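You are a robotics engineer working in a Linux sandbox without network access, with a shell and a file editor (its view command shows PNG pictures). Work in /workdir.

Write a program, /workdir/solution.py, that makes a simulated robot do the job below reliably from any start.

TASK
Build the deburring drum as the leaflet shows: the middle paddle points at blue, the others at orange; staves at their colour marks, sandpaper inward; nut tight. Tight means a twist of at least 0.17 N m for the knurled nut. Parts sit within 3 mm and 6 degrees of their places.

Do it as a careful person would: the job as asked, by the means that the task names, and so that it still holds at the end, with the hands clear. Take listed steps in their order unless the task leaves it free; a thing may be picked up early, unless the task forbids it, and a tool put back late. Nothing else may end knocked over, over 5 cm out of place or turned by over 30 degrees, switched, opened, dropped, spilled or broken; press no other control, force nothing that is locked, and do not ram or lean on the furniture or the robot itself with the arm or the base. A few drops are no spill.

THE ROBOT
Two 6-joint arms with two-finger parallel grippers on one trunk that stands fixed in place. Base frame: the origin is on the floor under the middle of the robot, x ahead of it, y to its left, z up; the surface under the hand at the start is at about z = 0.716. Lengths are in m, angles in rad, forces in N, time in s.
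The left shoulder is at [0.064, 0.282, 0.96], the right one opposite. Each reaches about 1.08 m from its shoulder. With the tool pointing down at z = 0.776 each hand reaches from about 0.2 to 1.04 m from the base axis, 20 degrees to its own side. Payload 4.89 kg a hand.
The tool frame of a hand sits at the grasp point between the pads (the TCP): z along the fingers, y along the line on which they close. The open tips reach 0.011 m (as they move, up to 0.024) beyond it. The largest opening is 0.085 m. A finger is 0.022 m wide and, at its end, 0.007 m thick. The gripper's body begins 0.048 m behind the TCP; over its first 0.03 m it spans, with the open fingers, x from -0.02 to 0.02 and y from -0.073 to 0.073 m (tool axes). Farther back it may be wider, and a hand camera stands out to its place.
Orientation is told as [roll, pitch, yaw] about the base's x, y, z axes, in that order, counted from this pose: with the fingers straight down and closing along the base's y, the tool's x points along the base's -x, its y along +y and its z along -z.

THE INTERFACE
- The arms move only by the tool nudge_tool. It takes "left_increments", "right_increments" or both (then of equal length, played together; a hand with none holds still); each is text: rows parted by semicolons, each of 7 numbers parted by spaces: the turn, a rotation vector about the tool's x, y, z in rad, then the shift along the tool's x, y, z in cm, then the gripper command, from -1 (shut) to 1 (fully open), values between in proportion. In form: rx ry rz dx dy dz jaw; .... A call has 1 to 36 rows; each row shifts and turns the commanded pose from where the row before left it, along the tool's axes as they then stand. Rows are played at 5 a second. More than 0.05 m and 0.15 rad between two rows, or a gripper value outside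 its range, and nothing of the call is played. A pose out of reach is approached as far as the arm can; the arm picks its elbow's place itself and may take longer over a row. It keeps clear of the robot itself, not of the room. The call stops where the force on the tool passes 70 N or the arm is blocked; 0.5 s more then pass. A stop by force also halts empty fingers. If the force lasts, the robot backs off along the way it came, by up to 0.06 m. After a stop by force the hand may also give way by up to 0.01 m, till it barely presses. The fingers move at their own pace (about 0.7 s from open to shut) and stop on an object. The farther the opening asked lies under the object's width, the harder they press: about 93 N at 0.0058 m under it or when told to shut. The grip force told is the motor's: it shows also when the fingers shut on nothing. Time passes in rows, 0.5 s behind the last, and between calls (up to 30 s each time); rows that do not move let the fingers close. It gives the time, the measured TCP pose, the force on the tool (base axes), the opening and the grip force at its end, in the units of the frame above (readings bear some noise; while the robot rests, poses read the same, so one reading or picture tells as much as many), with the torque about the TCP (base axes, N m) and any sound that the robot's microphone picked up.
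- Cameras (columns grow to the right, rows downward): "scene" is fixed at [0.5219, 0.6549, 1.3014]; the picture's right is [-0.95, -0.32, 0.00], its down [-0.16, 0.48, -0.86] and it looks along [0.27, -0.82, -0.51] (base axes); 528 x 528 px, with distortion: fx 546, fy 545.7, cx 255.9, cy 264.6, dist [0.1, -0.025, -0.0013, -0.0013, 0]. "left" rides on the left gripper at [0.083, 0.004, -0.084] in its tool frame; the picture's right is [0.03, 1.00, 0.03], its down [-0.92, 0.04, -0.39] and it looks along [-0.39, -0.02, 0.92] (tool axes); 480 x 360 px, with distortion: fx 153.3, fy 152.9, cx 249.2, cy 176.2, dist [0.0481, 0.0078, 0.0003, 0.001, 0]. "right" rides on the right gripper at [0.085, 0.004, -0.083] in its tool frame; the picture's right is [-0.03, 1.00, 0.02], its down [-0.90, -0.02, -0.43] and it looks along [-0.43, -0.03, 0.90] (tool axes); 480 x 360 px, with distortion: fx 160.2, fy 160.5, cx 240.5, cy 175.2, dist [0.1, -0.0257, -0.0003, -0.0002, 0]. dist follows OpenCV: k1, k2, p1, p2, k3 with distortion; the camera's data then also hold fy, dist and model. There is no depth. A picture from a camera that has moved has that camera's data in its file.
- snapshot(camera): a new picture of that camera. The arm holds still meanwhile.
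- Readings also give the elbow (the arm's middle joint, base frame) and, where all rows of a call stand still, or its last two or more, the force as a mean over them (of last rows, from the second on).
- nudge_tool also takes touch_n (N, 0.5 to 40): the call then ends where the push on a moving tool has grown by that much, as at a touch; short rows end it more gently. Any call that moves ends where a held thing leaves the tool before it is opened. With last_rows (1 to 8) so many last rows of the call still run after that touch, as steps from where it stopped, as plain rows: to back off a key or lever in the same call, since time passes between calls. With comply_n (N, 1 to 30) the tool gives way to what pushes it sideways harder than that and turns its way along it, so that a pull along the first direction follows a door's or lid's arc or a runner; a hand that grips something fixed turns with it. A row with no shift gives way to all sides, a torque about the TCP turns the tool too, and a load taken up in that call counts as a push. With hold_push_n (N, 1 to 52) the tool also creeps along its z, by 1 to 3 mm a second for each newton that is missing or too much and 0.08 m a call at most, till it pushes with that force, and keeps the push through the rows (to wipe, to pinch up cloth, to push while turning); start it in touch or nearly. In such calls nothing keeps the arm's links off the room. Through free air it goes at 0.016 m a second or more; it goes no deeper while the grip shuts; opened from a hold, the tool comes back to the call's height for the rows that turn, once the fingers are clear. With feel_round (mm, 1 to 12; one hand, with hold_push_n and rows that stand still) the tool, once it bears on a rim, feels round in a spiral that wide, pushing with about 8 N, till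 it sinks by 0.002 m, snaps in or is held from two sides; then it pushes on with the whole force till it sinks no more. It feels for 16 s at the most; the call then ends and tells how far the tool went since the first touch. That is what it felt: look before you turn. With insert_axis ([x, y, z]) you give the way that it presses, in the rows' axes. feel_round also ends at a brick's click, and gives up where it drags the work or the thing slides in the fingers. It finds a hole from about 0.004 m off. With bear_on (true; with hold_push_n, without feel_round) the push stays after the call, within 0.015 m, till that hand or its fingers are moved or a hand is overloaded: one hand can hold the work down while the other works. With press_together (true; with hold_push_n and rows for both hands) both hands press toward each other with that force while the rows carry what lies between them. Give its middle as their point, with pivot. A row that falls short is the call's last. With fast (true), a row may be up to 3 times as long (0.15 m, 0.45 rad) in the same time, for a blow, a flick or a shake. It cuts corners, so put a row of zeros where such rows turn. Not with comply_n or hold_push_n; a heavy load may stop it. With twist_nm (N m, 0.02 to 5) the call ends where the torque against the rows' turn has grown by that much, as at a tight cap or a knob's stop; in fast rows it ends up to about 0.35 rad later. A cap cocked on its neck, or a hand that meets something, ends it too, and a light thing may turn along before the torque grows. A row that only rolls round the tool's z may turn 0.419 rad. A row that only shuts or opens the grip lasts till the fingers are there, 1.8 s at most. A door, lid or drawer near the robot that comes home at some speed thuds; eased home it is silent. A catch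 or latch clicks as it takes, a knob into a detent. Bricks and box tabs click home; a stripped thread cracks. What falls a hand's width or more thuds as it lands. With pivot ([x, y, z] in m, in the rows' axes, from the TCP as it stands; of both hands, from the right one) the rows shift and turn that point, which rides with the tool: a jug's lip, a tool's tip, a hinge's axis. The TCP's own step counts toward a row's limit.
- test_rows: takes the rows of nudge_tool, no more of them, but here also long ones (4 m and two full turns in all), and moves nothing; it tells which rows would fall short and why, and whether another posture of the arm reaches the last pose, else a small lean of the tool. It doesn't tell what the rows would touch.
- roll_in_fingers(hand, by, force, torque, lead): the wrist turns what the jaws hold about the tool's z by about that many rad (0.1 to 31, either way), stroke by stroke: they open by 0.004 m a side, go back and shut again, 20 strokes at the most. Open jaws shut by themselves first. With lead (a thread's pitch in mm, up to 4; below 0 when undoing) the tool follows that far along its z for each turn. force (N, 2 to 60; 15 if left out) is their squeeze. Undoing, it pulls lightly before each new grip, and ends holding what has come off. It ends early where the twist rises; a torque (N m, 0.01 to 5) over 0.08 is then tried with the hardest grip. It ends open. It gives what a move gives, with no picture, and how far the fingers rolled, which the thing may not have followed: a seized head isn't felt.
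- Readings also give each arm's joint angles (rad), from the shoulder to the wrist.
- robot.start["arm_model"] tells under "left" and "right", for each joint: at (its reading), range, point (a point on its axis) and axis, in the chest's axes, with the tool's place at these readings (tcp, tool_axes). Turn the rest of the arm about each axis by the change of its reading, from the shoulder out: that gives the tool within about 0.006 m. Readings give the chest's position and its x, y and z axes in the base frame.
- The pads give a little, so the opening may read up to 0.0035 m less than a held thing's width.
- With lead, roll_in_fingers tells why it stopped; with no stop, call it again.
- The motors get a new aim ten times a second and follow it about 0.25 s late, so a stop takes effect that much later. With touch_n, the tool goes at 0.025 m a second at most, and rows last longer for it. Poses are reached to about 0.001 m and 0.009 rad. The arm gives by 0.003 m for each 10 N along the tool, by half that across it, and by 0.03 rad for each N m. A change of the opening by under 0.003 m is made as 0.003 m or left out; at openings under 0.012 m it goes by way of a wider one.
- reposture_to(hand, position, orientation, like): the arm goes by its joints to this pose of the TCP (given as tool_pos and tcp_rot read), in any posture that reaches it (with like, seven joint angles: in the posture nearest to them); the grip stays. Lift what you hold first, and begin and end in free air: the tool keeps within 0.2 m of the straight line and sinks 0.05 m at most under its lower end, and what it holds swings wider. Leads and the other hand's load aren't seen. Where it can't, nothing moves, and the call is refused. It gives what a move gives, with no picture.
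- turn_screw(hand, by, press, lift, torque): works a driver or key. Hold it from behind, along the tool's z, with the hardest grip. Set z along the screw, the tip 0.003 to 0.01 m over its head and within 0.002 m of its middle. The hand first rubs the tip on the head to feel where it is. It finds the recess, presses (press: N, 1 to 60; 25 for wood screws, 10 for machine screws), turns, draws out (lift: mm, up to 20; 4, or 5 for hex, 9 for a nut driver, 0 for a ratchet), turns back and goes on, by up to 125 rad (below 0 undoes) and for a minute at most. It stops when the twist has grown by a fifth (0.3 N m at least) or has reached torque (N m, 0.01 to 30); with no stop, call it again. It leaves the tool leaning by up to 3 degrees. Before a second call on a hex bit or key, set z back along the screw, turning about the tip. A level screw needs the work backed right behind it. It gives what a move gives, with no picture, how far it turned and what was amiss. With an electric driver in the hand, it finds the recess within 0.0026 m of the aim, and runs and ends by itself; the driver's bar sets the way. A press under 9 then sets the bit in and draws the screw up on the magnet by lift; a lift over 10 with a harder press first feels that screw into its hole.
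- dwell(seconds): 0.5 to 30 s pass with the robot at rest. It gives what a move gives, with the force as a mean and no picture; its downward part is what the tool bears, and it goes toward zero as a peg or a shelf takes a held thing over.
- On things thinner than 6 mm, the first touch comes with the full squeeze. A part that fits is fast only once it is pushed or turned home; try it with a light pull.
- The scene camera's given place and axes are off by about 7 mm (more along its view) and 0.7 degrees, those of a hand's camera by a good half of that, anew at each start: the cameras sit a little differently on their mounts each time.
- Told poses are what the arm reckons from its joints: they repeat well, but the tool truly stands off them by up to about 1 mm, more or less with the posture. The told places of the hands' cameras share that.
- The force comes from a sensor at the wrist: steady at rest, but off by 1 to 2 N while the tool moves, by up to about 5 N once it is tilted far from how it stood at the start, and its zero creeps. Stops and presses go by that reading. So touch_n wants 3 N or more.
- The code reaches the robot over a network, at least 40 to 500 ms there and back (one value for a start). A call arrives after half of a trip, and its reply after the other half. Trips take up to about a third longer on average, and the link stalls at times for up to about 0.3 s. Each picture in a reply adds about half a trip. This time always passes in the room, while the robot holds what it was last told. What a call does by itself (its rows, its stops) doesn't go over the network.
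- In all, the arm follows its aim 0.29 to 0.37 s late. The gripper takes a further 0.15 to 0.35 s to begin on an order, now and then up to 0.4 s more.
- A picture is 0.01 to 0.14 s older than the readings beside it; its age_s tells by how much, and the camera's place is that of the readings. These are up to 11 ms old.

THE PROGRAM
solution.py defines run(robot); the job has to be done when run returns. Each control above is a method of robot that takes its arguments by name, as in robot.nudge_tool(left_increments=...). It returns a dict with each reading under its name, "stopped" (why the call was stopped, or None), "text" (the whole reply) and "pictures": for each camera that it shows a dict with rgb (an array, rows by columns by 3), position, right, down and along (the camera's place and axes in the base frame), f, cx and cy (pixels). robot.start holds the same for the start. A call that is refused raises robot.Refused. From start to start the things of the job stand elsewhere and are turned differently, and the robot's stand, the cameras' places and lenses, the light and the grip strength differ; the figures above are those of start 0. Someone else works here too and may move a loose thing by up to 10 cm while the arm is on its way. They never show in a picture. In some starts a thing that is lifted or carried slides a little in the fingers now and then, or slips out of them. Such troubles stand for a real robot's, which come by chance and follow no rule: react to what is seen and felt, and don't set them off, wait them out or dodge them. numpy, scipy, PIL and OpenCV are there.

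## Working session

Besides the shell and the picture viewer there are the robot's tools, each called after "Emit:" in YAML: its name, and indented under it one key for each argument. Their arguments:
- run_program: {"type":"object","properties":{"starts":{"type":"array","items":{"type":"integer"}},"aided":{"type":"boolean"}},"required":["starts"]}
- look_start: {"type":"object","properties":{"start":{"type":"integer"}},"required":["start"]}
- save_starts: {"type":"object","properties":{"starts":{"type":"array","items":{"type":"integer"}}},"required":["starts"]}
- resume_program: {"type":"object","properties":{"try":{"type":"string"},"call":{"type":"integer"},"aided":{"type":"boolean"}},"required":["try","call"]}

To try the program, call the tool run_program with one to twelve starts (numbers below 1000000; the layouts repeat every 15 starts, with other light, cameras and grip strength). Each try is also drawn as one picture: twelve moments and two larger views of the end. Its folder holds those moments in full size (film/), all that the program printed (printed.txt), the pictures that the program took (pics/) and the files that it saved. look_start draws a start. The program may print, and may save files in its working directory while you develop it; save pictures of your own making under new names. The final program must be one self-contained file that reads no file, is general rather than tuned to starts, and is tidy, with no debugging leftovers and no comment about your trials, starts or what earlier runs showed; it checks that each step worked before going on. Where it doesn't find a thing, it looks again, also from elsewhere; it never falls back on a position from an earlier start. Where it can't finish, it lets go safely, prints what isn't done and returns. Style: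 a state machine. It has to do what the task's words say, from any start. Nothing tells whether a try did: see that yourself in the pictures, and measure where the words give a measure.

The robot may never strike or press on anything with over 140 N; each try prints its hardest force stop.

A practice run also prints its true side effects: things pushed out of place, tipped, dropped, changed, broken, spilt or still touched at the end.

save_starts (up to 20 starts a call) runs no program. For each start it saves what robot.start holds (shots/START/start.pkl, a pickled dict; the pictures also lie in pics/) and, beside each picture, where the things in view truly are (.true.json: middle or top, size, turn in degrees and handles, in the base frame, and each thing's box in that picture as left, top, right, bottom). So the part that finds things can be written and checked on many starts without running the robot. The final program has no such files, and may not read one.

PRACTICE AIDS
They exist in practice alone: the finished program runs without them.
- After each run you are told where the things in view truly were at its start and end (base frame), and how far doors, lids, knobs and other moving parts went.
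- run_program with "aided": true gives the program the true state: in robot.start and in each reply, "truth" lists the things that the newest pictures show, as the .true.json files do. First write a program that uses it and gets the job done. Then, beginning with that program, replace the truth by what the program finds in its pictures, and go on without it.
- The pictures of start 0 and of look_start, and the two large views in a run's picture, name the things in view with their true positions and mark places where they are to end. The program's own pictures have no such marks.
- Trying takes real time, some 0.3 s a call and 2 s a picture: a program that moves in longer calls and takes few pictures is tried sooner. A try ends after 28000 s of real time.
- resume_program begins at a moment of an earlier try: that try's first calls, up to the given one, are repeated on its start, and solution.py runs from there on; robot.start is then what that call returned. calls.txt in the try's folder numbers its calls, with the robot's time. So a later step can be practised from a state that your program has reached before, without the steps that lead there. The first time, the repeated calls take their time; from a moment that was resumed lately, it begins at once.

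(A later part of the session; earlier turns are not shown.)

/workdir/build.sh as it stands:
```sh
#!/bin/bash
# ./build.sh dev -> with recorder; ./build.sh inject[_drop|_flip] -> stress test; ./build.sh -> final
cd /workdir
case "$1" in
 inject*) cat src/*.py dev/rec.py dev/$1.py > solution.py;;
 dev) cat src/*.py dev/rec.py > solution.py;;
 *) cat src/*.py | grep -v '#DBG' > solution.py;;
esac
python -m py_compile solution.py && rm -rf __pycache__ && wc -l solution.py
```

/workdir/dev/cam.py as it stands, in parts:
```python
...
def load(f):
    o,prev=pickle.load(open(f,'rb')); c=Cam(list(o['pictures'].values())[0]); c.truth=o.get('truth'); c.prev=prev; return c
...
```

Emit:
run_program:
  starts: [225,226,227,228]
  aided: true

```text
start 225: the program ran to its end; ended at 981 s after 370 calls; force stops 0; side effects: none; picture: runs/041_start225/film.png
truly, at the start (base frame, m): drum base middle [0.857, -0.079, 0.789], turned -67.0 degrees; sanding stave middle [0.796, 0.114, 0.763], turned -83.0 degrees; sanding stave middle [0.788, 0.185, 0.763], turned -83.0 degrees; sanding stave middle [0.894, 0.125, 0.763], turned -83.0 degrees; sanding stave middle [0.845, 0.12, 0.763], turned 97.0 degrees; sanding stave middle [0.885, 0.197, 0.763], turned 97.0 degrees; sanding stave middle [0.837, 0.191, 0.763], turned -83.0 degrees; drum paddle middle [0.731, 0.106, 0.726], turned -160.0 degrees; drum paddle middle [0.729, 0.003, 0.726], turned 158.0 degrees; drum paddle middle [0.724, -0.16, 0.726], turned -103.0 degrees; drum end disc middle [0.896, -0.268, 0.73], turned 112.0 degrees; ball bearing middle [0.936, 0.05, 0.721], turned 128.0 degrees; drive pulley middle [0.963, -0.146, 0.724], turned -172.0 degrees; knurled nut middle [0.684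, -0.285, 0.724], turned -174.0 degrees; press punch middle [0.713, 0.406, 0.741], turned -102.0 degrees; thumb nut middle [0.678, 0.293, 0.724], turned -145.0 degrees
truly, at the end (base frame, m): drum base middle [0.832, -0.113, 0.789], turned -71.0 degrees; sanding stave middle [0.865, -0.141, 0.763], turned -130.0 degrees; sanding stave middle [0.824, -0.155, 0.763], turned 169.0 degrees; drum end disc middle [0.832, -0.113, 0.81], turned 49.0 degrees; ball bearing middle [0.832, -0.113, 0.828], turned 57.0 degrees; drive pulley middle [0.832, -0.113, 0.839], turned 171.0 degrees; knurled nut middle [0.832, -0.113, 0.854], turned 169.0 degrees; press punch middle [0.646, 0.421, 0.741], turned -102.0 degrees; punch holder middle [0.688, 0.605, 0.723], turned -63.0 degrees; blue plug middle [0.646, -0.431, 0.721], turned 16.0 degrees; black plug middle [0.724, -0.492, 0.722], turned -25.0 degrees; punch rack middle [0.696, 0.41, 0.728], turned -102.0 degrees; red plug middle [0.696, -0.39, 0.721], turned 22.0 degrees

start 226: the program ran to its end; ended at 960 s after 363 calls; force stops 0; side effects: none; picture: runs/041_start226/film.png
truly, at the start (base frame, m): drum base middle [0.871, -0.034, 0.791], turned -125.0 degrees; sanding stave middle [0.843, 0.194, 0.764], turned 113.0 degrees; sanding stave middle [0.937, 0.234, 0.764], turned 113.0 degrees; sanding stave middle [0.919, 0.145, 0.764], turned -67.0 degrees; sanding stave middle [0.89, 0.214, 0.764], turned -67.0 degrees; sanding stave middle [0.872, 0.125, 0.764], turned 113.0 degrees; sanding stave middle [0.966, 0.165, 0.764], turned 113.0 degrees; drum paddle middle [0.755, 0.208, 0.726], turned -178.0 degrees; drum paddle middle [0.702, -0.001, 0.726], turned -74.0 degrees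; drum paddle middle [0.694, -0.13, 0.726], turned -83.0 degrees; drum end disc middle [0.851, -0.31, 0.729], turned -120.0 degrees; ball bearing middle [0.719, 0.135, 0.72], turned 53.0 degrees; drive pulley middle [0.671, -0.239, 0.723], turned 72.0 degrees; knurled nut middle [0.661, -0.319, 0.723], turned -87.0 degrees; thumb nut middle [0.67, 0.317, 0.723], turned -75.0 degrees; red plug middle [0.659, -0.384, 0.72], turned 51.0 degrees
truly, at the end (base frame, m): drum base middle [0.774, 0.021, 0.791], turned -125.0 degrees; sanding stave middle [0.733, 0.002, 0.764], turned 115.0 degrees; sanding stave middle [0.737, 0.047, 0.764], turned 55.0 degrees; sanding stave middle [0.778, 0.066, 0.764], turned -5.0 degrees; sanding stave middle [0.815, 0.04, 0.764], turned -65.0 degrees; drum end disc middle [0.774, 0.021, 0.813], turned -6.0 degrees; drive pulley middle [0.774, 0.021, 0.843], turned 55.0 degrees; knurled nut middle [0.774, 0.021, 0.859], turned -140.0 degrees; blue plug middle [0.607, -0.416, 0.72], turned -7.0 degrees; black plug middle [0.657, -0.454, 0.721], turned -7.0 degrees; yellow plug middle [0.691, -0.487, 0.72], turned -40.0 degrees; punch holder middle [0.748, 0.603, 0.722], turned -105.0 degrees; red plug middle [0.659, -0.384, 0.72], turned 51.0 degrees; press punch middle [0.732, 0.395, 0.744], turned -97.0 degrees

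start 227: the program ran to its end; ended at 1150 s after 401 calls; force stops 0; side effects: none; picture: runs/041_start227/film.png
truly, at the start (base frame, m): drum base middle [0.781, -0.075, 0.802], turned -97.0 degrees; sanding stave middle [0.783, 0.155, 0.772], turned 106.0 degrees; sanding stave middle [0.888, 0.184, 0.772], turned 106.0 degrees; sanding stave middle [0.857, 0.093, 0.772], turned -74.0 degrees; sanding stave middle [0.836, 0.17, 0.772], turned -74.0 degrees; sanding stave middle [0.805, 0.078, 0.772], turned -76.0 degrees; sanding stave middle [0.91, 0.107, 0.772], turned 106.0 degrees; drum paddle middle [0.677, 0.123, 0.732], turned -100.0 degrees; drum paddle middle [0.636, -0.006, 0.732], turned -143.0 degrees; drum paddle middle [0.677, -0.214, 0.732], turned -18.0 degrees; drum end disc middle [0.692, -0.344, 0.736], turned -80.0 degrees; ball bearing middle [0.629, -0.098, 0.726], turned -114.0 degrees; drive pulley middle [0.552, -0.29, 0.729], turned -62.0 degrees; knurled nut middle [0.783, -0.221, 0.729], turned -113.0 degrees; thumb nut middle [0.746, 0.279, 0.729], turned -93.0 degrees; thumb nut middle [0.808, 0.257, 0.729], turned -142.0 degrees
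truly, at the end (base frame, m): drum base middle [0.789, -0.098, 0.802], turned -93.0 degrees; sanding stave middle [0.767, -0.055, 0.772], turned 27.0 degrees; sanding stave middle [0.811, -0.141, 0.772], turned -153.0 degrees; sanding stave middle [0.838, -0.1, 0.772], turned -93.0 degrees; sanding stave middle [0.816, -0.057, 0.772], turned -33.0 degrees; sanding stave middle [0.763, -0.138, 0.772], turned 147.0 degrees; sanding stave middle [0.741, -0.096, 0.772], turned 88.0 degrees; drum paddle middle [0.785, -0.09, 0.797], turned 28.0 degrees; drum paddle middle [0.784, -0.104, 0.753], turned 144.0 degrees; drum paddle middle [0.793, -0.105, 0.775], turned -153.0 degrees; drum end disc middle [0.789, -0.097, 0.825], turned -33.0 degrees; drive pulley middle [0.789, -0.098, 0.857], turned 27.0 degrees; knurled nut middle [0.789, -0.098, 0.874], turned -22.0 degrees; blue plug middle [0.518, -0.475, 0.725], turned -39.0 degrees; black plug middle [0.589, -0.478, 0.726], turned 7.0 degrees; yellow plug middle [0.655, -0.533, 0.725], turned -35.0 degrees

start 228: the program ran to its end; ended at 991 s after 383 calls; force stops 0; side effects: none; picture: runs/041_start228/film.png
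truly, at the start (base frame, m): drum base middle [0.729, -0.215, 0.798], turned -49.0 degrees; sanding stave middle [0.753, -0.035, 0.77], turned 90.0 degrees; sanding stave middle [0.754, 0.042, 0.77], turned -90.0 degrees; sanding stave middle [0.807, 0.042, 0.77], turned -89.0 degrees; sanding stave middle [0.806, -0.036, 0.77], turned -90.0 degrees; sanding stave middle [0.7, -0.035, 0.77], turned -90.0 degrees; sanding stave middle [0.7, 0.043, 0.77], turned -90.0 degrees; drum paddle middle [0.561, -0.498, 0.73], turned 30.0 degrees; drum paddle middle [0.541, -0.098, 0.73], turned 161.0 degrees; drum paddle middle [0.537, -0.236, 0.73], turned -16.0 degrees; drum end disc middle [0.726, -0.424, 0.734], turned -109.0 degrees; ball bearing middle [0.481, -0.367, 0.724], turned 145.0 degrees; drive pulley middle [0.592, 0.057, 0.728], turned -101.0 degrees; knurled nut middle [0.518, -0.297, 0.727], turned -52.0 degrees; press punch middle [0.643, 0.262, 0.746], turned -106.0 degrees; press punch middle [0.677, 0.252, 0.746], turned -106.0 degrees
truly, at the end (base frame, m): drum base middle [0.7, -0.263, 0.798], turned -39.0 degrees; sanding stave middle [0.717, -0.307, 0.77], turned -159.0 degrees; sanding stave middle [0.67, -0.299, 0.77], turned 141.0 degrees; sanding stave middle [0.729, -0.227, 0.77], turned -39.0 degrees; sanding stave middle [0.683, -0.219, 0.77], turned 21.0 degrees; sanding stave middle [0.653, -0.256, 0.77], turned 81.0 degrees; sanding stave middle [0.746, -0.27, 0.77], turned -99.0 degrees; drum paddle middle [0.705, -0.257, 0.794], turned -39.0 degrees; drum paddle middle [0.692, -0.262, 0.751], turned 81.0 degrees; drum paddle middle [0.695, -0.269, 0.772], turned 141.0 degrees; drum end disc middle [0.7, -0.263, 0.821], turned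 -39.0 degrees; drive pulley middle [0.7, -0.263, 0.852], turned -39.0 degrees; knurled nut middle [0.7, -0.263, 0.869], turned 180.0 degrees; black plug middle [0.499, -0.61, 0.725], turned -48.0 degrees; red plug middle [0.474, -0.564, 0.724], turned -14.0 degrees; yellow plug middle [0.541, -0.644, 0.724], turned 13.0 degrees
```

```bash
cd /workdir && python dev/story.py 41; for d in runs/041_*; do echo $d; head -c 600 $d/printed.txt; grep -n -A8 "MOVE.*base" $d/dbg.txt | cut -c1-150 | head -40; done
```

```text
041_225: paR35 stL-38 stL38 stL46 stR46 stL46 diR15 BAR15c5 beL30 !fingers did not close on bearing@232 beL30 BAR0c5 puR-15 BAR0c6 nuR0 | The drum is built and its nut is tight.
041_226: paL45 paR35 BAR15c10 stL38 diR0 BAL0c5 beL0 BAL0c5 puR0 BAR0c6 nuR0 | The drum is built and its nut is tight.
041_227: paL52 paR35 !paddle is not where it was@57 paR35 <askew middle paddle> paR35 paL35 stL30 stR38 stL38 stL30 stL46 stL38 diR0 !(right hand): held thing left tool@226 f.97/t0 f.95/t0 diR0 BAR0c5 beR0 BAR0c5 puR0 BAR0c7 nuR0 | The drum is built and its nut is tight.
041_228: paL45 paR35 !(right hand): held thing left tool@75 f.92/t0 f.91/t0 paR35 stR30 h[-0.0 0.4 4.6 0.3] stR38 stR30 stL38 stR38 stR30 diR0 BAR0c5 beR0 BAR0c5 puR0 BAR0c7 nuR0 | The drum is built and its nut is tight.
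runs/041_start225
GRASP: the fingers did not close on the bearing
The drum is built and its nut is tight.
                                                                                                                                                                                                                                                                                                                                                                                                                                                                                                                                105:[210 574] MOVE base ->  right lean 15 cost 5.3 cpu 42
106-[213 586]   locate base 0.90 [-0.0 0.1 0.0 -0.0 0.0 1.5] ERR [-0.2 -1.1 1.1 0.0]
107-[216 593]   held base 0.87 [0.3 -0.3 0.0 0.0 0.0 -0.0] ERR [-0.3 -1.6 0.8 -0.2]
108-[220 599]   held base 0.86 [-0.0 0.0 0.0 0.0 0.0 0.0] ERR [-0.5 -0.9 1.0 -0.5]
109-[222 606] try high 0.1 [0.141 0.317] [-0.5 -0.8 -6.5]
110-[222 606] RELEASE
111-[226 611]   locate base 0.90 [0.3 -0.2 0.0 0.0 0.0 -0.5] ERR [-0.2 -0.7 1.1 -1.0]
112-[226 611] MOVE bearing -> bearing left lean 30 cost 0.3 cpu 43
113-[230 626]   locate bearing 0.96 [-0.1 -0.2 0.0 0.0 0.0 -0.0] ERR [0.2 -0.9 0.4 0.0]
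--
132:[254 689] MOVE base ->  right lean 0 cost 5.0 cpu 51
133-[258 708]   locate base 0.90 [-0.2 0.7 0.0 -0.0 0.0 0.5] ERR [-0.2 -0.2 1.1 -0.2]
134-[261 715]   held base 0.90 [0.1 -0.3 0.5 -0.0 0.0 0.0] ERR [-0.5 -0.2 1.3 0.1]
135-[265 721]   held base 0.87 [0.0 -0.0 0.0 -0.0 0.0 0.0] ERR [-0.5 -0.7 1.7 0.2]
136-[267 728] try high 0.7 [-0.368 -0.253] [ 1.8 -0.8 -7.5]
137-[267 728] RELEASE
138-[271 733]   locate base 0.89 [-0.8 -0.1 0.0 0.0 0.0 -0.3] ERR [-0.3 -0.6 1.1 0.0]
139-[271 733] MOVE pulley -> pulley right lean -15 cost 0.3 cpu 52
140-[274 738]   locate pulley 0.88 [-0.3 1.3 0.0 -0.0 0.0 -2.2] ERR [-0.7 -0.2 0.7 -1.6]
--
148:[287 768] MOVE base ->  right lean 0 cost 5.8 cpu 68
149-[290 788]   locate base 0.94 [0.2 -0.4 0.0 -0.0 -0.0 -0.0] ERR [-0.2 -0.6 1.1 0.1]
150-[293 795]   held base 0.91 [0.2 0.3 0.5 -0.0 -0.0 0.0] ERR [-0.4 -0.5 1.2 0.2]
151-[297 801]   held base 0.87 [0.1 -0.0 0.0 -0.0 -0.0 0.0] ERR [-0.6 -0.6 1.3 0.2]
152-[299 808] try high 0.5 [-0.07  -0.071] [ 0.3  0.4 -6.8]
153-[299 808] RELEASE
154-[303 813]   locate base 0.92 [0.1 -0.5 0.0 -0.0 -0.0 0.4] ERR [-0.4 -1.0 1.1 0.5]
155-[303 813] MOVE nut -> nut right lean 0 cost 0.0 cpu 69
156-[306 818]   locate nut 0.91 [0.7 0.2 0.0 -0.0 0.0 0.0] ERR [1.1 0.1 0.1 -0.0]
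runs/041_start226
The drum is built and its nut is tight.
                                                                                                                                                                                                                                                                                                                                                                                                                                                                                                                                                                                33:[84 246] MOVE base ->  right lean 15 cost 9.5 cpu 37
34-[88 260]   locate base 0.93 [0.1 0.0 0.0 -0.0 0.0 -0.1] ERR [-0.2 0.2 0.1 -0.2]
35-[91 267]   held base 0.95 [0.3 -0.2 0.3 -0.0 0.0 0.0] ERR [0.0 -0.4 0.4 -0.2]
36-[95 274]   held base 0.94 [-0.0 0.1 -0.0 -0.0 0.0 0.0] ERR [-0.3 0.0 0.0 -0.1]
37-[97 280] try high 0.3 [ 0.174 -0.24 ] [-1.6  0.9 -2.1]
38-[97 280] RELEASE
39-[101 286]   locate base 0.91 [-0.1 -0.0 0.0 0.0 0.0 0.1] ERR [0.4 0.5 0.1 -0.0]
40-[101 286] MOVE orange stave -> orange stave left lean 38 cost 0.5 cpu 38
41-[105 300]   locate rack 0.90 [-0.3 0.1 0.0 -0.0 0.0 0.1] ERR [-0.7 -0.1 0.1 0.2]
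--
103:[224 589] MOVE base ->  left lean 0 cost 4.8 cpu 58
104-[228 618]   locate base 0.86 [0.2 -0.1 0.0 -0.0 0.0 -0.0] ERR [-0.1 -0.5 0.1 0.3]
105-[231 625]   held base 0.81 [0.2 -0.2 0.2 -0.0 0.0 -0.0] ERR [-0.2 -0.3 0.6 0.5]
106-[235 632]   held base 0.76 [0.0 0.0 0.0 -0.0 0.0 -0.0] ERR [0.0 -0.7 0.4 0.5]
107-[237 638] try high 0.3 [ 0.266 -0.032] [-0.7  0.4 -3.3]
108-[237 638] RELEASE
109-[241 644]   locate base 0.84 [-0.1 -0.1 0.0 0.0 -0.0 -0.6] ERR [0.4 -0.6 0.1 -0.3]
110-[241 644] MOVE bearing -> bearing left lean 0 cost 0.0 cpu 58
111-[244 650]   locate bearing 0.94 [0.1 0.4 0.0 -0.0 -0.0 -0.0] ERR [-0.1 0.6 -0.3 0.0]
--
119:[257 682] MOVE base ->  left lean 0 cost 4.8 cpu 72
120-[260 699]   locate base 0.86 [0.1 0.3 0.0 0.0 -0.0 -0.2] ERR [0.5 1.1 0.1 0.8]
121-[263 706]   held base 0.80 [0.8 0.2 0.4 0.0 -0.0 -0.0] ERR [0.4 0.1 0.7 1.2]
122-[267 713]   held base 0.76 [0.0 -0.1 0.0 0.0 -0.0 -0.0] ERR [0.9 0.1 0.6 1.2]
123-[269 719] try high 0.2 [-0.176 -0.341] [-0.3 -0.1 -4.8]
124-[269 719] RELEASE
125-[273 725]   locate base 0.89 [-0.3 -0.5 0.0 0.0 -0.0 -0.0] ERR [0.2 -0.0 0.1 1.0]
126-[273 725] MOVE pulley -> pulley right lean 0 cost 0.0 cpu 73
127-[277 737]   locate pulley 0.94 [0.2 -0.0 0.0 -0.0 -0.0 -0.3] ERR [-0.3 0.2 0.1 -0.7]
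--
135:[290 768] MOVE base ->  right lean 0 cost 5.9 cpu 90
136-[293 788]   locate base 0.96 [0.0 -0.2 0.0 0.0 -0.0 1.1] ERR [-0.1 -0.0 0.1 1.9]
137-[296 795]   held base 0.91 [-0.1 0.2 0.2 0.0 0.0 -0.0] ERR [0.3 0.6 0.4 2.1]
138-[300 802]   held base 0.93 [0.0 0.1 0.0 0.0 -0.0 -0.0] ERR [-0.0 0.7 -0.0 1.9]
139-[302 808] try high 0.4 [0.097 0.172] [-1.   0.6 -4.1]
140-[302 808] RELEASE
141-[306 814]   locate base 0.94 [0.3 0.1 0.0 0.0 -0.0 1.0] ERR [-0.2 0.6 0.1 2.9]
142-[306 814] MOVE nut -> nut right lean 0 cost 0.0 cpu 91
143-[309 819]   locate nut 0.80 [-0.1 0.3 0.0 -0.0 -0.0 -0.0] ERR [0.3 0.3 -0.4 -0.0]
runs/041_start227
APPROACH: the paddle is not where it was
CARRY: stopped in row 9 (right hand): the held thing left the tool
The drum is built and its nut is tight.
                                                                                                                                                                                                                                                                                                                                                                                                                                                                    166:[264 754] MOVE base ->  right lean 0 cost 4.9 cpu 70
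167-[267 779]   locate base 0.82 [0.1 0.7 0.0 -0.0 0.0 0.4] ERR [-0.2 0.8 -0.5 0.5]
168-[270 786]   held base 0.87 [-0.5 0.6 0.4 -0.0 0.0 -0.0] ERR [-0.6 0.7 -0.3 0.5]
169-[274 794]   held base 0.84 [-0.0 -0.0 0.0 -0.0 0.0 -0.0] ERR [-1.0 1.0 0.1 -0.0]
170-[276 801] try high 0.4 [-0.011  0.273] [-0.3  0.4 -3.7]
171-[276 801] RELEASE
172-[280 808]   locate base 0.85 [0.3 -0.1 0.0 0.0 0.0 -0.5] ERR [-0.2 0.4 -0.5 -0.4]
173-[280 808] MOVE bearing -> bearing right lean 0 cost 0.0 cpu 71
174-[283 813]   locate bearing 0.93 [-0.2 0.3 0.0 0.0 -0.0 -0.0] ERR [0.4 0.1 -0.9 -0.0]
--
182:[296 848] MOVE base ->  right lean 0 cost 4.8 cpu 85
183-[299 866]   locate base 0.85 [0.1 -0.3 0.0 0.0 0.0 -0.6] ERR [0.2 0.5 -0.5 -0.5]
184-[302 874]   held base 0.86 [-0.8 0.4 0.4 -0.0 0.0 0.0] ERR [-0.1 1.0 -0.5 -0.6]
185-[306 881]   held base 0.77 [0.1 -0.0 0.1 -0.0 0.0 0.0] ERR [-0.6 0.9 0.0 0.0]
186-[308 889] try high 0.4 [-0.307  0.318] [-0.9 -0.6 -4.2]
187-[308 889] RELEASE
188-[312 894]   locate base 0.85 [0.4 -0.0 0.0 0.0 0.0 -0.2] ERR [-0.1 0.5 -0.5 -0.1]
189-[312 894] MOVE pulley -> pulley right lean 0 cost 0.0 cpu 86
190-[315 901]   locate pulley 0.85 [0.4 -0.5 0.0 -0.0 0.0 -0.1] ERR [0.9 0.2 -0.2 1.3]
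--
198:[328 936] MOVE base ->  right lean 0 cost 6.8 cpu 99
199-[331 954]   locate base 0.92 [-0.1 -0.3 0.0 -0.0 0.0 -0.8] ERR [-0.1 0.8 -0.5 0.2]
200-[334 961]   held base 0.88 [-0.0 0.6 0.2 -0.0 -0.0 0.0] ERR [0.4 0.6 -0.6 0.3]
201-[338 969]   held base 0.88 [-0.0 0.0 0.0 -0.0 0.0 0.0] ERR [-0.3 0.8 0.1 -0.1]
202-[340 976] try high 0.1 [0.086 0.3  ] [ 0.2  0.2 -4.2]
203-[340 976] RELEASE
204-[344 982]   locate base 0.92 [-0.0 0.1 0.0 -0.0 0.0 -0.7] ERR [-0.5 0.6 -0.5 -0.7]
205-[344 982] MOVE nut -> nut right lean 0 cost 0.0 cpu 100
206-[348 990]   locate nut 0.70 [-0.2 0.1 0.0 -0.0 0.0 -0.0] ERR [-0.1 0.5 -0.9 0.0]
runs/041_start228
CARRY: stopped in row 15 (right hand): the held thing left the tool
The drum is built and its nut is tight.
                                                                                                                                                                                                                                                                                                                                                                                                                                                                                                            143:[236 602] MOVE base ->  right lean 0 cost 4.9 cpu 60
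144-[239 620]   locate base 0.85 [-0.1 -0.0 0.0 -0.0 -0.0 -1.6] ERR [-0.1 0.4 -0.6 -2.1]
145-[242 627]   held base 0.77 [-0.5 -0.0 0.2 0.0 0.0 -0.0] ERR [0.0 0.1 -0.4 -1.9]
146-[246 634]   held base 0.75 [0.2 0.0 0.0 0.0 0.0 -0.0] ERR [-0.3 0.5 -0.7 -1.4]
147-[248 640] try high 0.3 [0.105 0.088] [ 0.2  0.4 -6.8]
148-[248 640] RELEASE
149-[252 645]   locate base 0.83 [0.5 -0.0 0.0 -0.0 0.0 -0.5] ERR [0.0 0.5 -0.6 -2.0]
150-[252 645] MOVE bearing -> bearing right lean 0 cost 0.0 cpu 61
151-[255 653]   locate bearing 0.90 [0.2 -0.2 0.0 -0.0 0.0 -0.0] ERR [0.2 0.1 -0.8 0.0]
--
159:[268 686] MOVE base ->  right lean 0 cost 4.8 cpu 78
160-[271 707]   locate base 0.87 [0.1 -0.0 0.0 -0.0 0.0 -0.8] ERR [-0.2 0.8 -0.6 -3.1]
161-[274 713]   held base 0.76 [-0.4 -0.1 0.2 0.0 0.0 -0.0] ERR [-0.5 -0.3 -0.3 -1.0]
162-[278 720]   held base 0.77 [0.1 -0.0 -0.0 0.0 0.0 0.0] ERR [0.4 0.7 -1.3 -1.7]
163-[280 726] try high 0.1 [-0.181  0.172] [ 0.3  0.7 -8.6]
164-[280 726] RELEASE
165-[284 731]   locate base 0.86 [0.4 0.2 0.0 -0.0 -0.0 0.4] ERR [-0.1 0.7 -0.6 -0.8]
166-[284 731] MOVE pulley -> pulley right lean 0 cost 0.0 cpu 79
167-[287 737]   locate pulley 0.92 [-0.1 -0.6 0.0 0.0 0.0 -0.7] ERR [0.0 -0.5 -1.2 0.2]
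--
175:[300 767] MOVE base ->  right lean 0 cost 6.8 cpu 99
176-[303 790]   locate base 0.90 [-0.2 -0.5 0.0 0.0 -0.0 -0.4] ERR [-0.3 0.5 -0.6 0.3]
177-[306 797]   held base 0.80 [0.1 -0.1 0.0 -0.0 0.0 0.0] ERR [-0.5 0.8 -0.2 0.0]
178-[310 804]   held base 0.79 [-0.0 0.1 0.0 -0.0 -0.0 0.0] ERR [-0.6 0.7 -0.2 0.5]
179-[312 810] try high 0.3 [ 0.301 -0.209] [-0.2  0.8 -8. ]
180-[312 810] RELEASE
181-[316 816]   locate base 0.90 [0.1 -0.0 0.0 0.0 -0.0 0.1] ERR [-0.4 0.5 -0.6 0.8]
182-[316 816] MOVE nut -> nut right lean 0 cost 0.0 cpu 99
183-[319 820]   locate nut 0.91 [-0.4 -0.2 0.0 0.0 0.0 0.0] ERR [-0.6 0.2 -0.8 0.0]
```

```bash
cd /workdir && sed -n 110,132p runs/041_start225/dbg.txt | cut -c1-170; python - <<'EOF'
import pickle
f=open('/workdir/runs/041_start225/log.pkl','rb');n=-1
while True:
    try: name,kw,o=pickle.load(f)
    except EOFError: break
    n+=1
    if 228<=n<=244 and name!='snapshot': print(n,name,o['time'],o['left_tool_pos'],o['left_grip_width'],o['left_gripper_force'],o['left_force'],o['stopped'])
EOF
grep -n "def holds" -A16 src/g_arm.py; grep -n "def grip" -A10 src/g_arm.py; df -h /workdir | tail -1
```

```text
[222 606] RELEASE
[226 611]   locate base 0.90 [0.3 -0.2 0.0 0.0 0.0 -0.5] ERR [-0.2 -0.7 1.1 -1.0]
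[226 611] MOVE bearing -> bearing left lean 30 cost 0.3 cpu 43
[230 626]   locate bearing 0.96 [-0.1 -0.2 0.0 0.0 0.0 -0.0] ERR [0.2 -0.9 0.4 0.0]
[232 633] TROUBLE the fingers did not close on the bearing
[232 633] RECOVER
[237 643]   locate base 0.87 [0.0 0.7 0.0 -0.0 -0.0 0.6] ERR [-0.2 -0.1 1.1 -0.4]
[237 643]   locate rack 0.69 [-1.2 2.5 0.0 -0.0 -0.0 -0.8] ERR [-0.8 1.7 0.6 -0.1]
[237 643]   locate pulley 0.93 [-0.0 -0.3 0.0 -0.0 -0.0 -0.3] ERR [-0.4 -1.5 0.7 0.6]
[237 643]   locate bearing 0.00 [-0.2 -1.6 0.0 -0.0 0.0 0.0] ERR [-23.0 -93.6 0.4 0.0]
[237 643] missing ['bearing']
[237 643] SEEK
[237 643] FIND
[237 643] MOVE bearing -> bearing left lean 30 cost 0.3 cpu 44
[240 651]   locate bearing 0.96 [-0.1 -0.4 0.0 -0.0 0.0 -0.0] ERR [0.5 -1.7 0.4 0.0]
[243 657]   held bearing 0.91 [-0.2 -0.5 0.1 -0.0 0.0 0.0] ERR [0.3 -1.5 0.3 0.0]
[247 670]   held bearing 0.90 [-0.0 0.2 0.0 -0.0 0.0 -0.0] ERR [-0.8 -0.7 0.2 0.0]
[247 670]   locate base 0.94 [-0.1 -1.1 0.0 -0.0 -0.0 0.1] ERR [-0.3 -1.2 1.1 -0.3]
[250 683] try high 0.1 [-0.268  0.846] [1.2 1.3 2.9]
[250 683] RELEASE
[254 689]   locate base 0.94 [0.3 0.2 0.0 -0.0 0.0 -0.4] ERR [-0.0 -0.9 1.1 -0.7]
[254 689]   seated bearing 0.91 [0.1 0.1 0.3 0.0 0.0 0.0] ERR [0.1 -0.8 0.6 0.0]
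[254 689] MOVE base ->  right lean 0 cost 5.0 cpu 51
228 nudge_tool 624.2 [0.9227, 0.0623, 0.7988] 0.0141 0.1 [1.5, 0.3, 1.6] None
229 nudge_tool 625.7 [0.9227, 0.0625, 0.7989] 0.0441 0.0 [1.6, 0.3, 1.4] None
231 nudge_tool 630.5 [0.9339, 0.0518, 0.7433] 0.0441 0.0 [1.2, 0.0, 1.8] None
232 nudge_tool 632.6 [0.9339, 0.052, 0.7436] 0.0 55.8 [1.9, 0.4, 2.1] None
233 nudge_tool 633.9 [0.9338, 0.0518, 0.7439] 0.008 0.1 [1.6, 0.5, 3.9] None
234 nudge_tool 637.4 [0.8802, 0.0955, 0.9171] 0.008 0.1 [1.1, -0.6, 0.0] None
236 nudge_tool 642.9 [0.9147, 0.0505, 0.8809] 0.008 0.0 [0.6, -1.1, 0.3] None
238 nudge_tool 649.6 [0.9419, 0.1342, 0.8003] 0.008 0.2 [0.9, -1.8, 0.7] None
239 nudge_tool 650.9 [0.9419, 0.1341, 0.8003] 0.0441 0.2 [0.7, -1.8, 1.0] None
241 nudge_tool 655.7 [0.956, 0.1385, 0.7441] 0.0441 0.1 [0.4, -1.8, 1.4] None
242 nudge_tool 657.2 [0.956, 0.1385, 0.7444] 0.03 79.2 [0.6, -2.1, 1.8] None
244 nudge_tool 659.6 [0.957, 0.1384, 0.7743] 0.03 78.6 [0.8, -1.6, 0.0] None
118:    def holds(self, width):
119-        """Shuts the fingers and tells whether they close on a thing of this width."""
120-        self.grip(0)
121-        return abs(self.gap - width) < 0.004
122-
123-    # Keeping clear of things
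124-
125-    def skin(self, gap):
126-        key = round(gap / 0.002)
127-        if key not in self.skins:
128-            self.skins[key] = hand_skin(min(key * 0.002, WIDEST), self.camera.mount[:3, 3])
129-        return self.skins[key]
130-
131-    def hull(self, tools, skin):
132-        """Points on the hand and under the wrist, for each tool pose."""
133-        underside = np.vstack([regular(0.046, 8) - 0.065 * UP, -0.075 * UP])
134-        wrist = self.linkage.knuckles(self.linkage.posture(tools))[:, :, None] + underside
114:    def grip(self, gap):
115-        self.jaws = min(gap, WIDEST)
116-        self.settle(self.aim)
117-
118-    def holds(self, width):
119-        """Shuts the fingers and tells whether they close on a thing of this width."""
120-        self.grip(0)
121-        return abs(self.gap - width) < 0.004
122-
123-    # Keeping clear of things
124-
/dev/vda        252G   11G   71G  13% /
```

```bash
cd /workdir && ./build.sh && awk 'length>120{print FILENAME": "FNR}' solution.py; grep -n -i -E "dbg|debug|truth|inject|pickle|open\(|start [0-9]|trial[^_]|earlier" solution.py; python -m pyflakes solution.py 2>&1 | head; sed -n 1,40p solution.py; cp solution.py /tmp/solution_042.py; rm -rf /tmp/src_042; cp -r src /tmp/src_042; free -m
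```

```text
2157 solution.py
661:    trial = Thing(BASE, plate.pose, plate.size)
662:    sweep([view], [trial], [], nearby(0.0012), np.arange(-30, 30, 4) * DEG)
663:    share = refine([view], [trial], [], (5 * MM, 5 * MM, 10 * MM, 0.4 * DEG, 0.4 * DEG, 10 * DEG))
664:    outline = Outline(view, [trial], []).match(1)
1234:            trial = Thing(thing.kind, thing.pose, thing.size)
1236:                sweep([view], [trial], scene, vector(z=MM * np.arange(10)), thing.kind.slips)
1237:            fits.append((refine([view], [trial], scene, spread, trial.pose) - 0.2 * swept, trial.pose))
python3.13: No module named pyflakes
"""Builds the deburring drum with two arms and their hand cameras.

Lengths are in metres unless a name says mm; a pose is a 4 x 4 matrix in the base frame.
"""
import copy
import dataclasses
import enum
import functools
import itertools

import cv2
import numpy as np
from scipy.ndimage import gaussian_filter
from scipy.optimize import linear_sum_assignment
from scipy.spatial.transform import Rotation, Slerp

MM = 0.001
DEG = np.pi / 180
UP = np.array([0.0, 0.0, 1.0])
SIDES = ("left", "right")


class Trouble(Exception):
    """A step did not work; the state machine looks again and retries."""


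# ---------------------------------------------------------------- geometry

def pose(rotation=np.eye(3), position=(0, 0, 0)):
    rotation, position = np.asarray(rotation, float), np.asarray(position, float)
    out = np.zeros(np.broadcast_shapes(rotation.shape[:-2], position.shape[:-1]) + (4, 4))
    out[..., :3, :3], out[..., :3, 3], out[..., 3, 3] = rotation, position, 1
    return out


def vector(x=0.0, y=0.0, z=0.0):
    return np.stack(np.broadcast_arrays(x, y, z), -1).astype(float)


def shift(x=0.0, y=0.0, z=0.0):
               total        used        free      shared  buff/cache   available
Mem:            3984         373        3453          13         401        3611
Swap:              0           0           0
```

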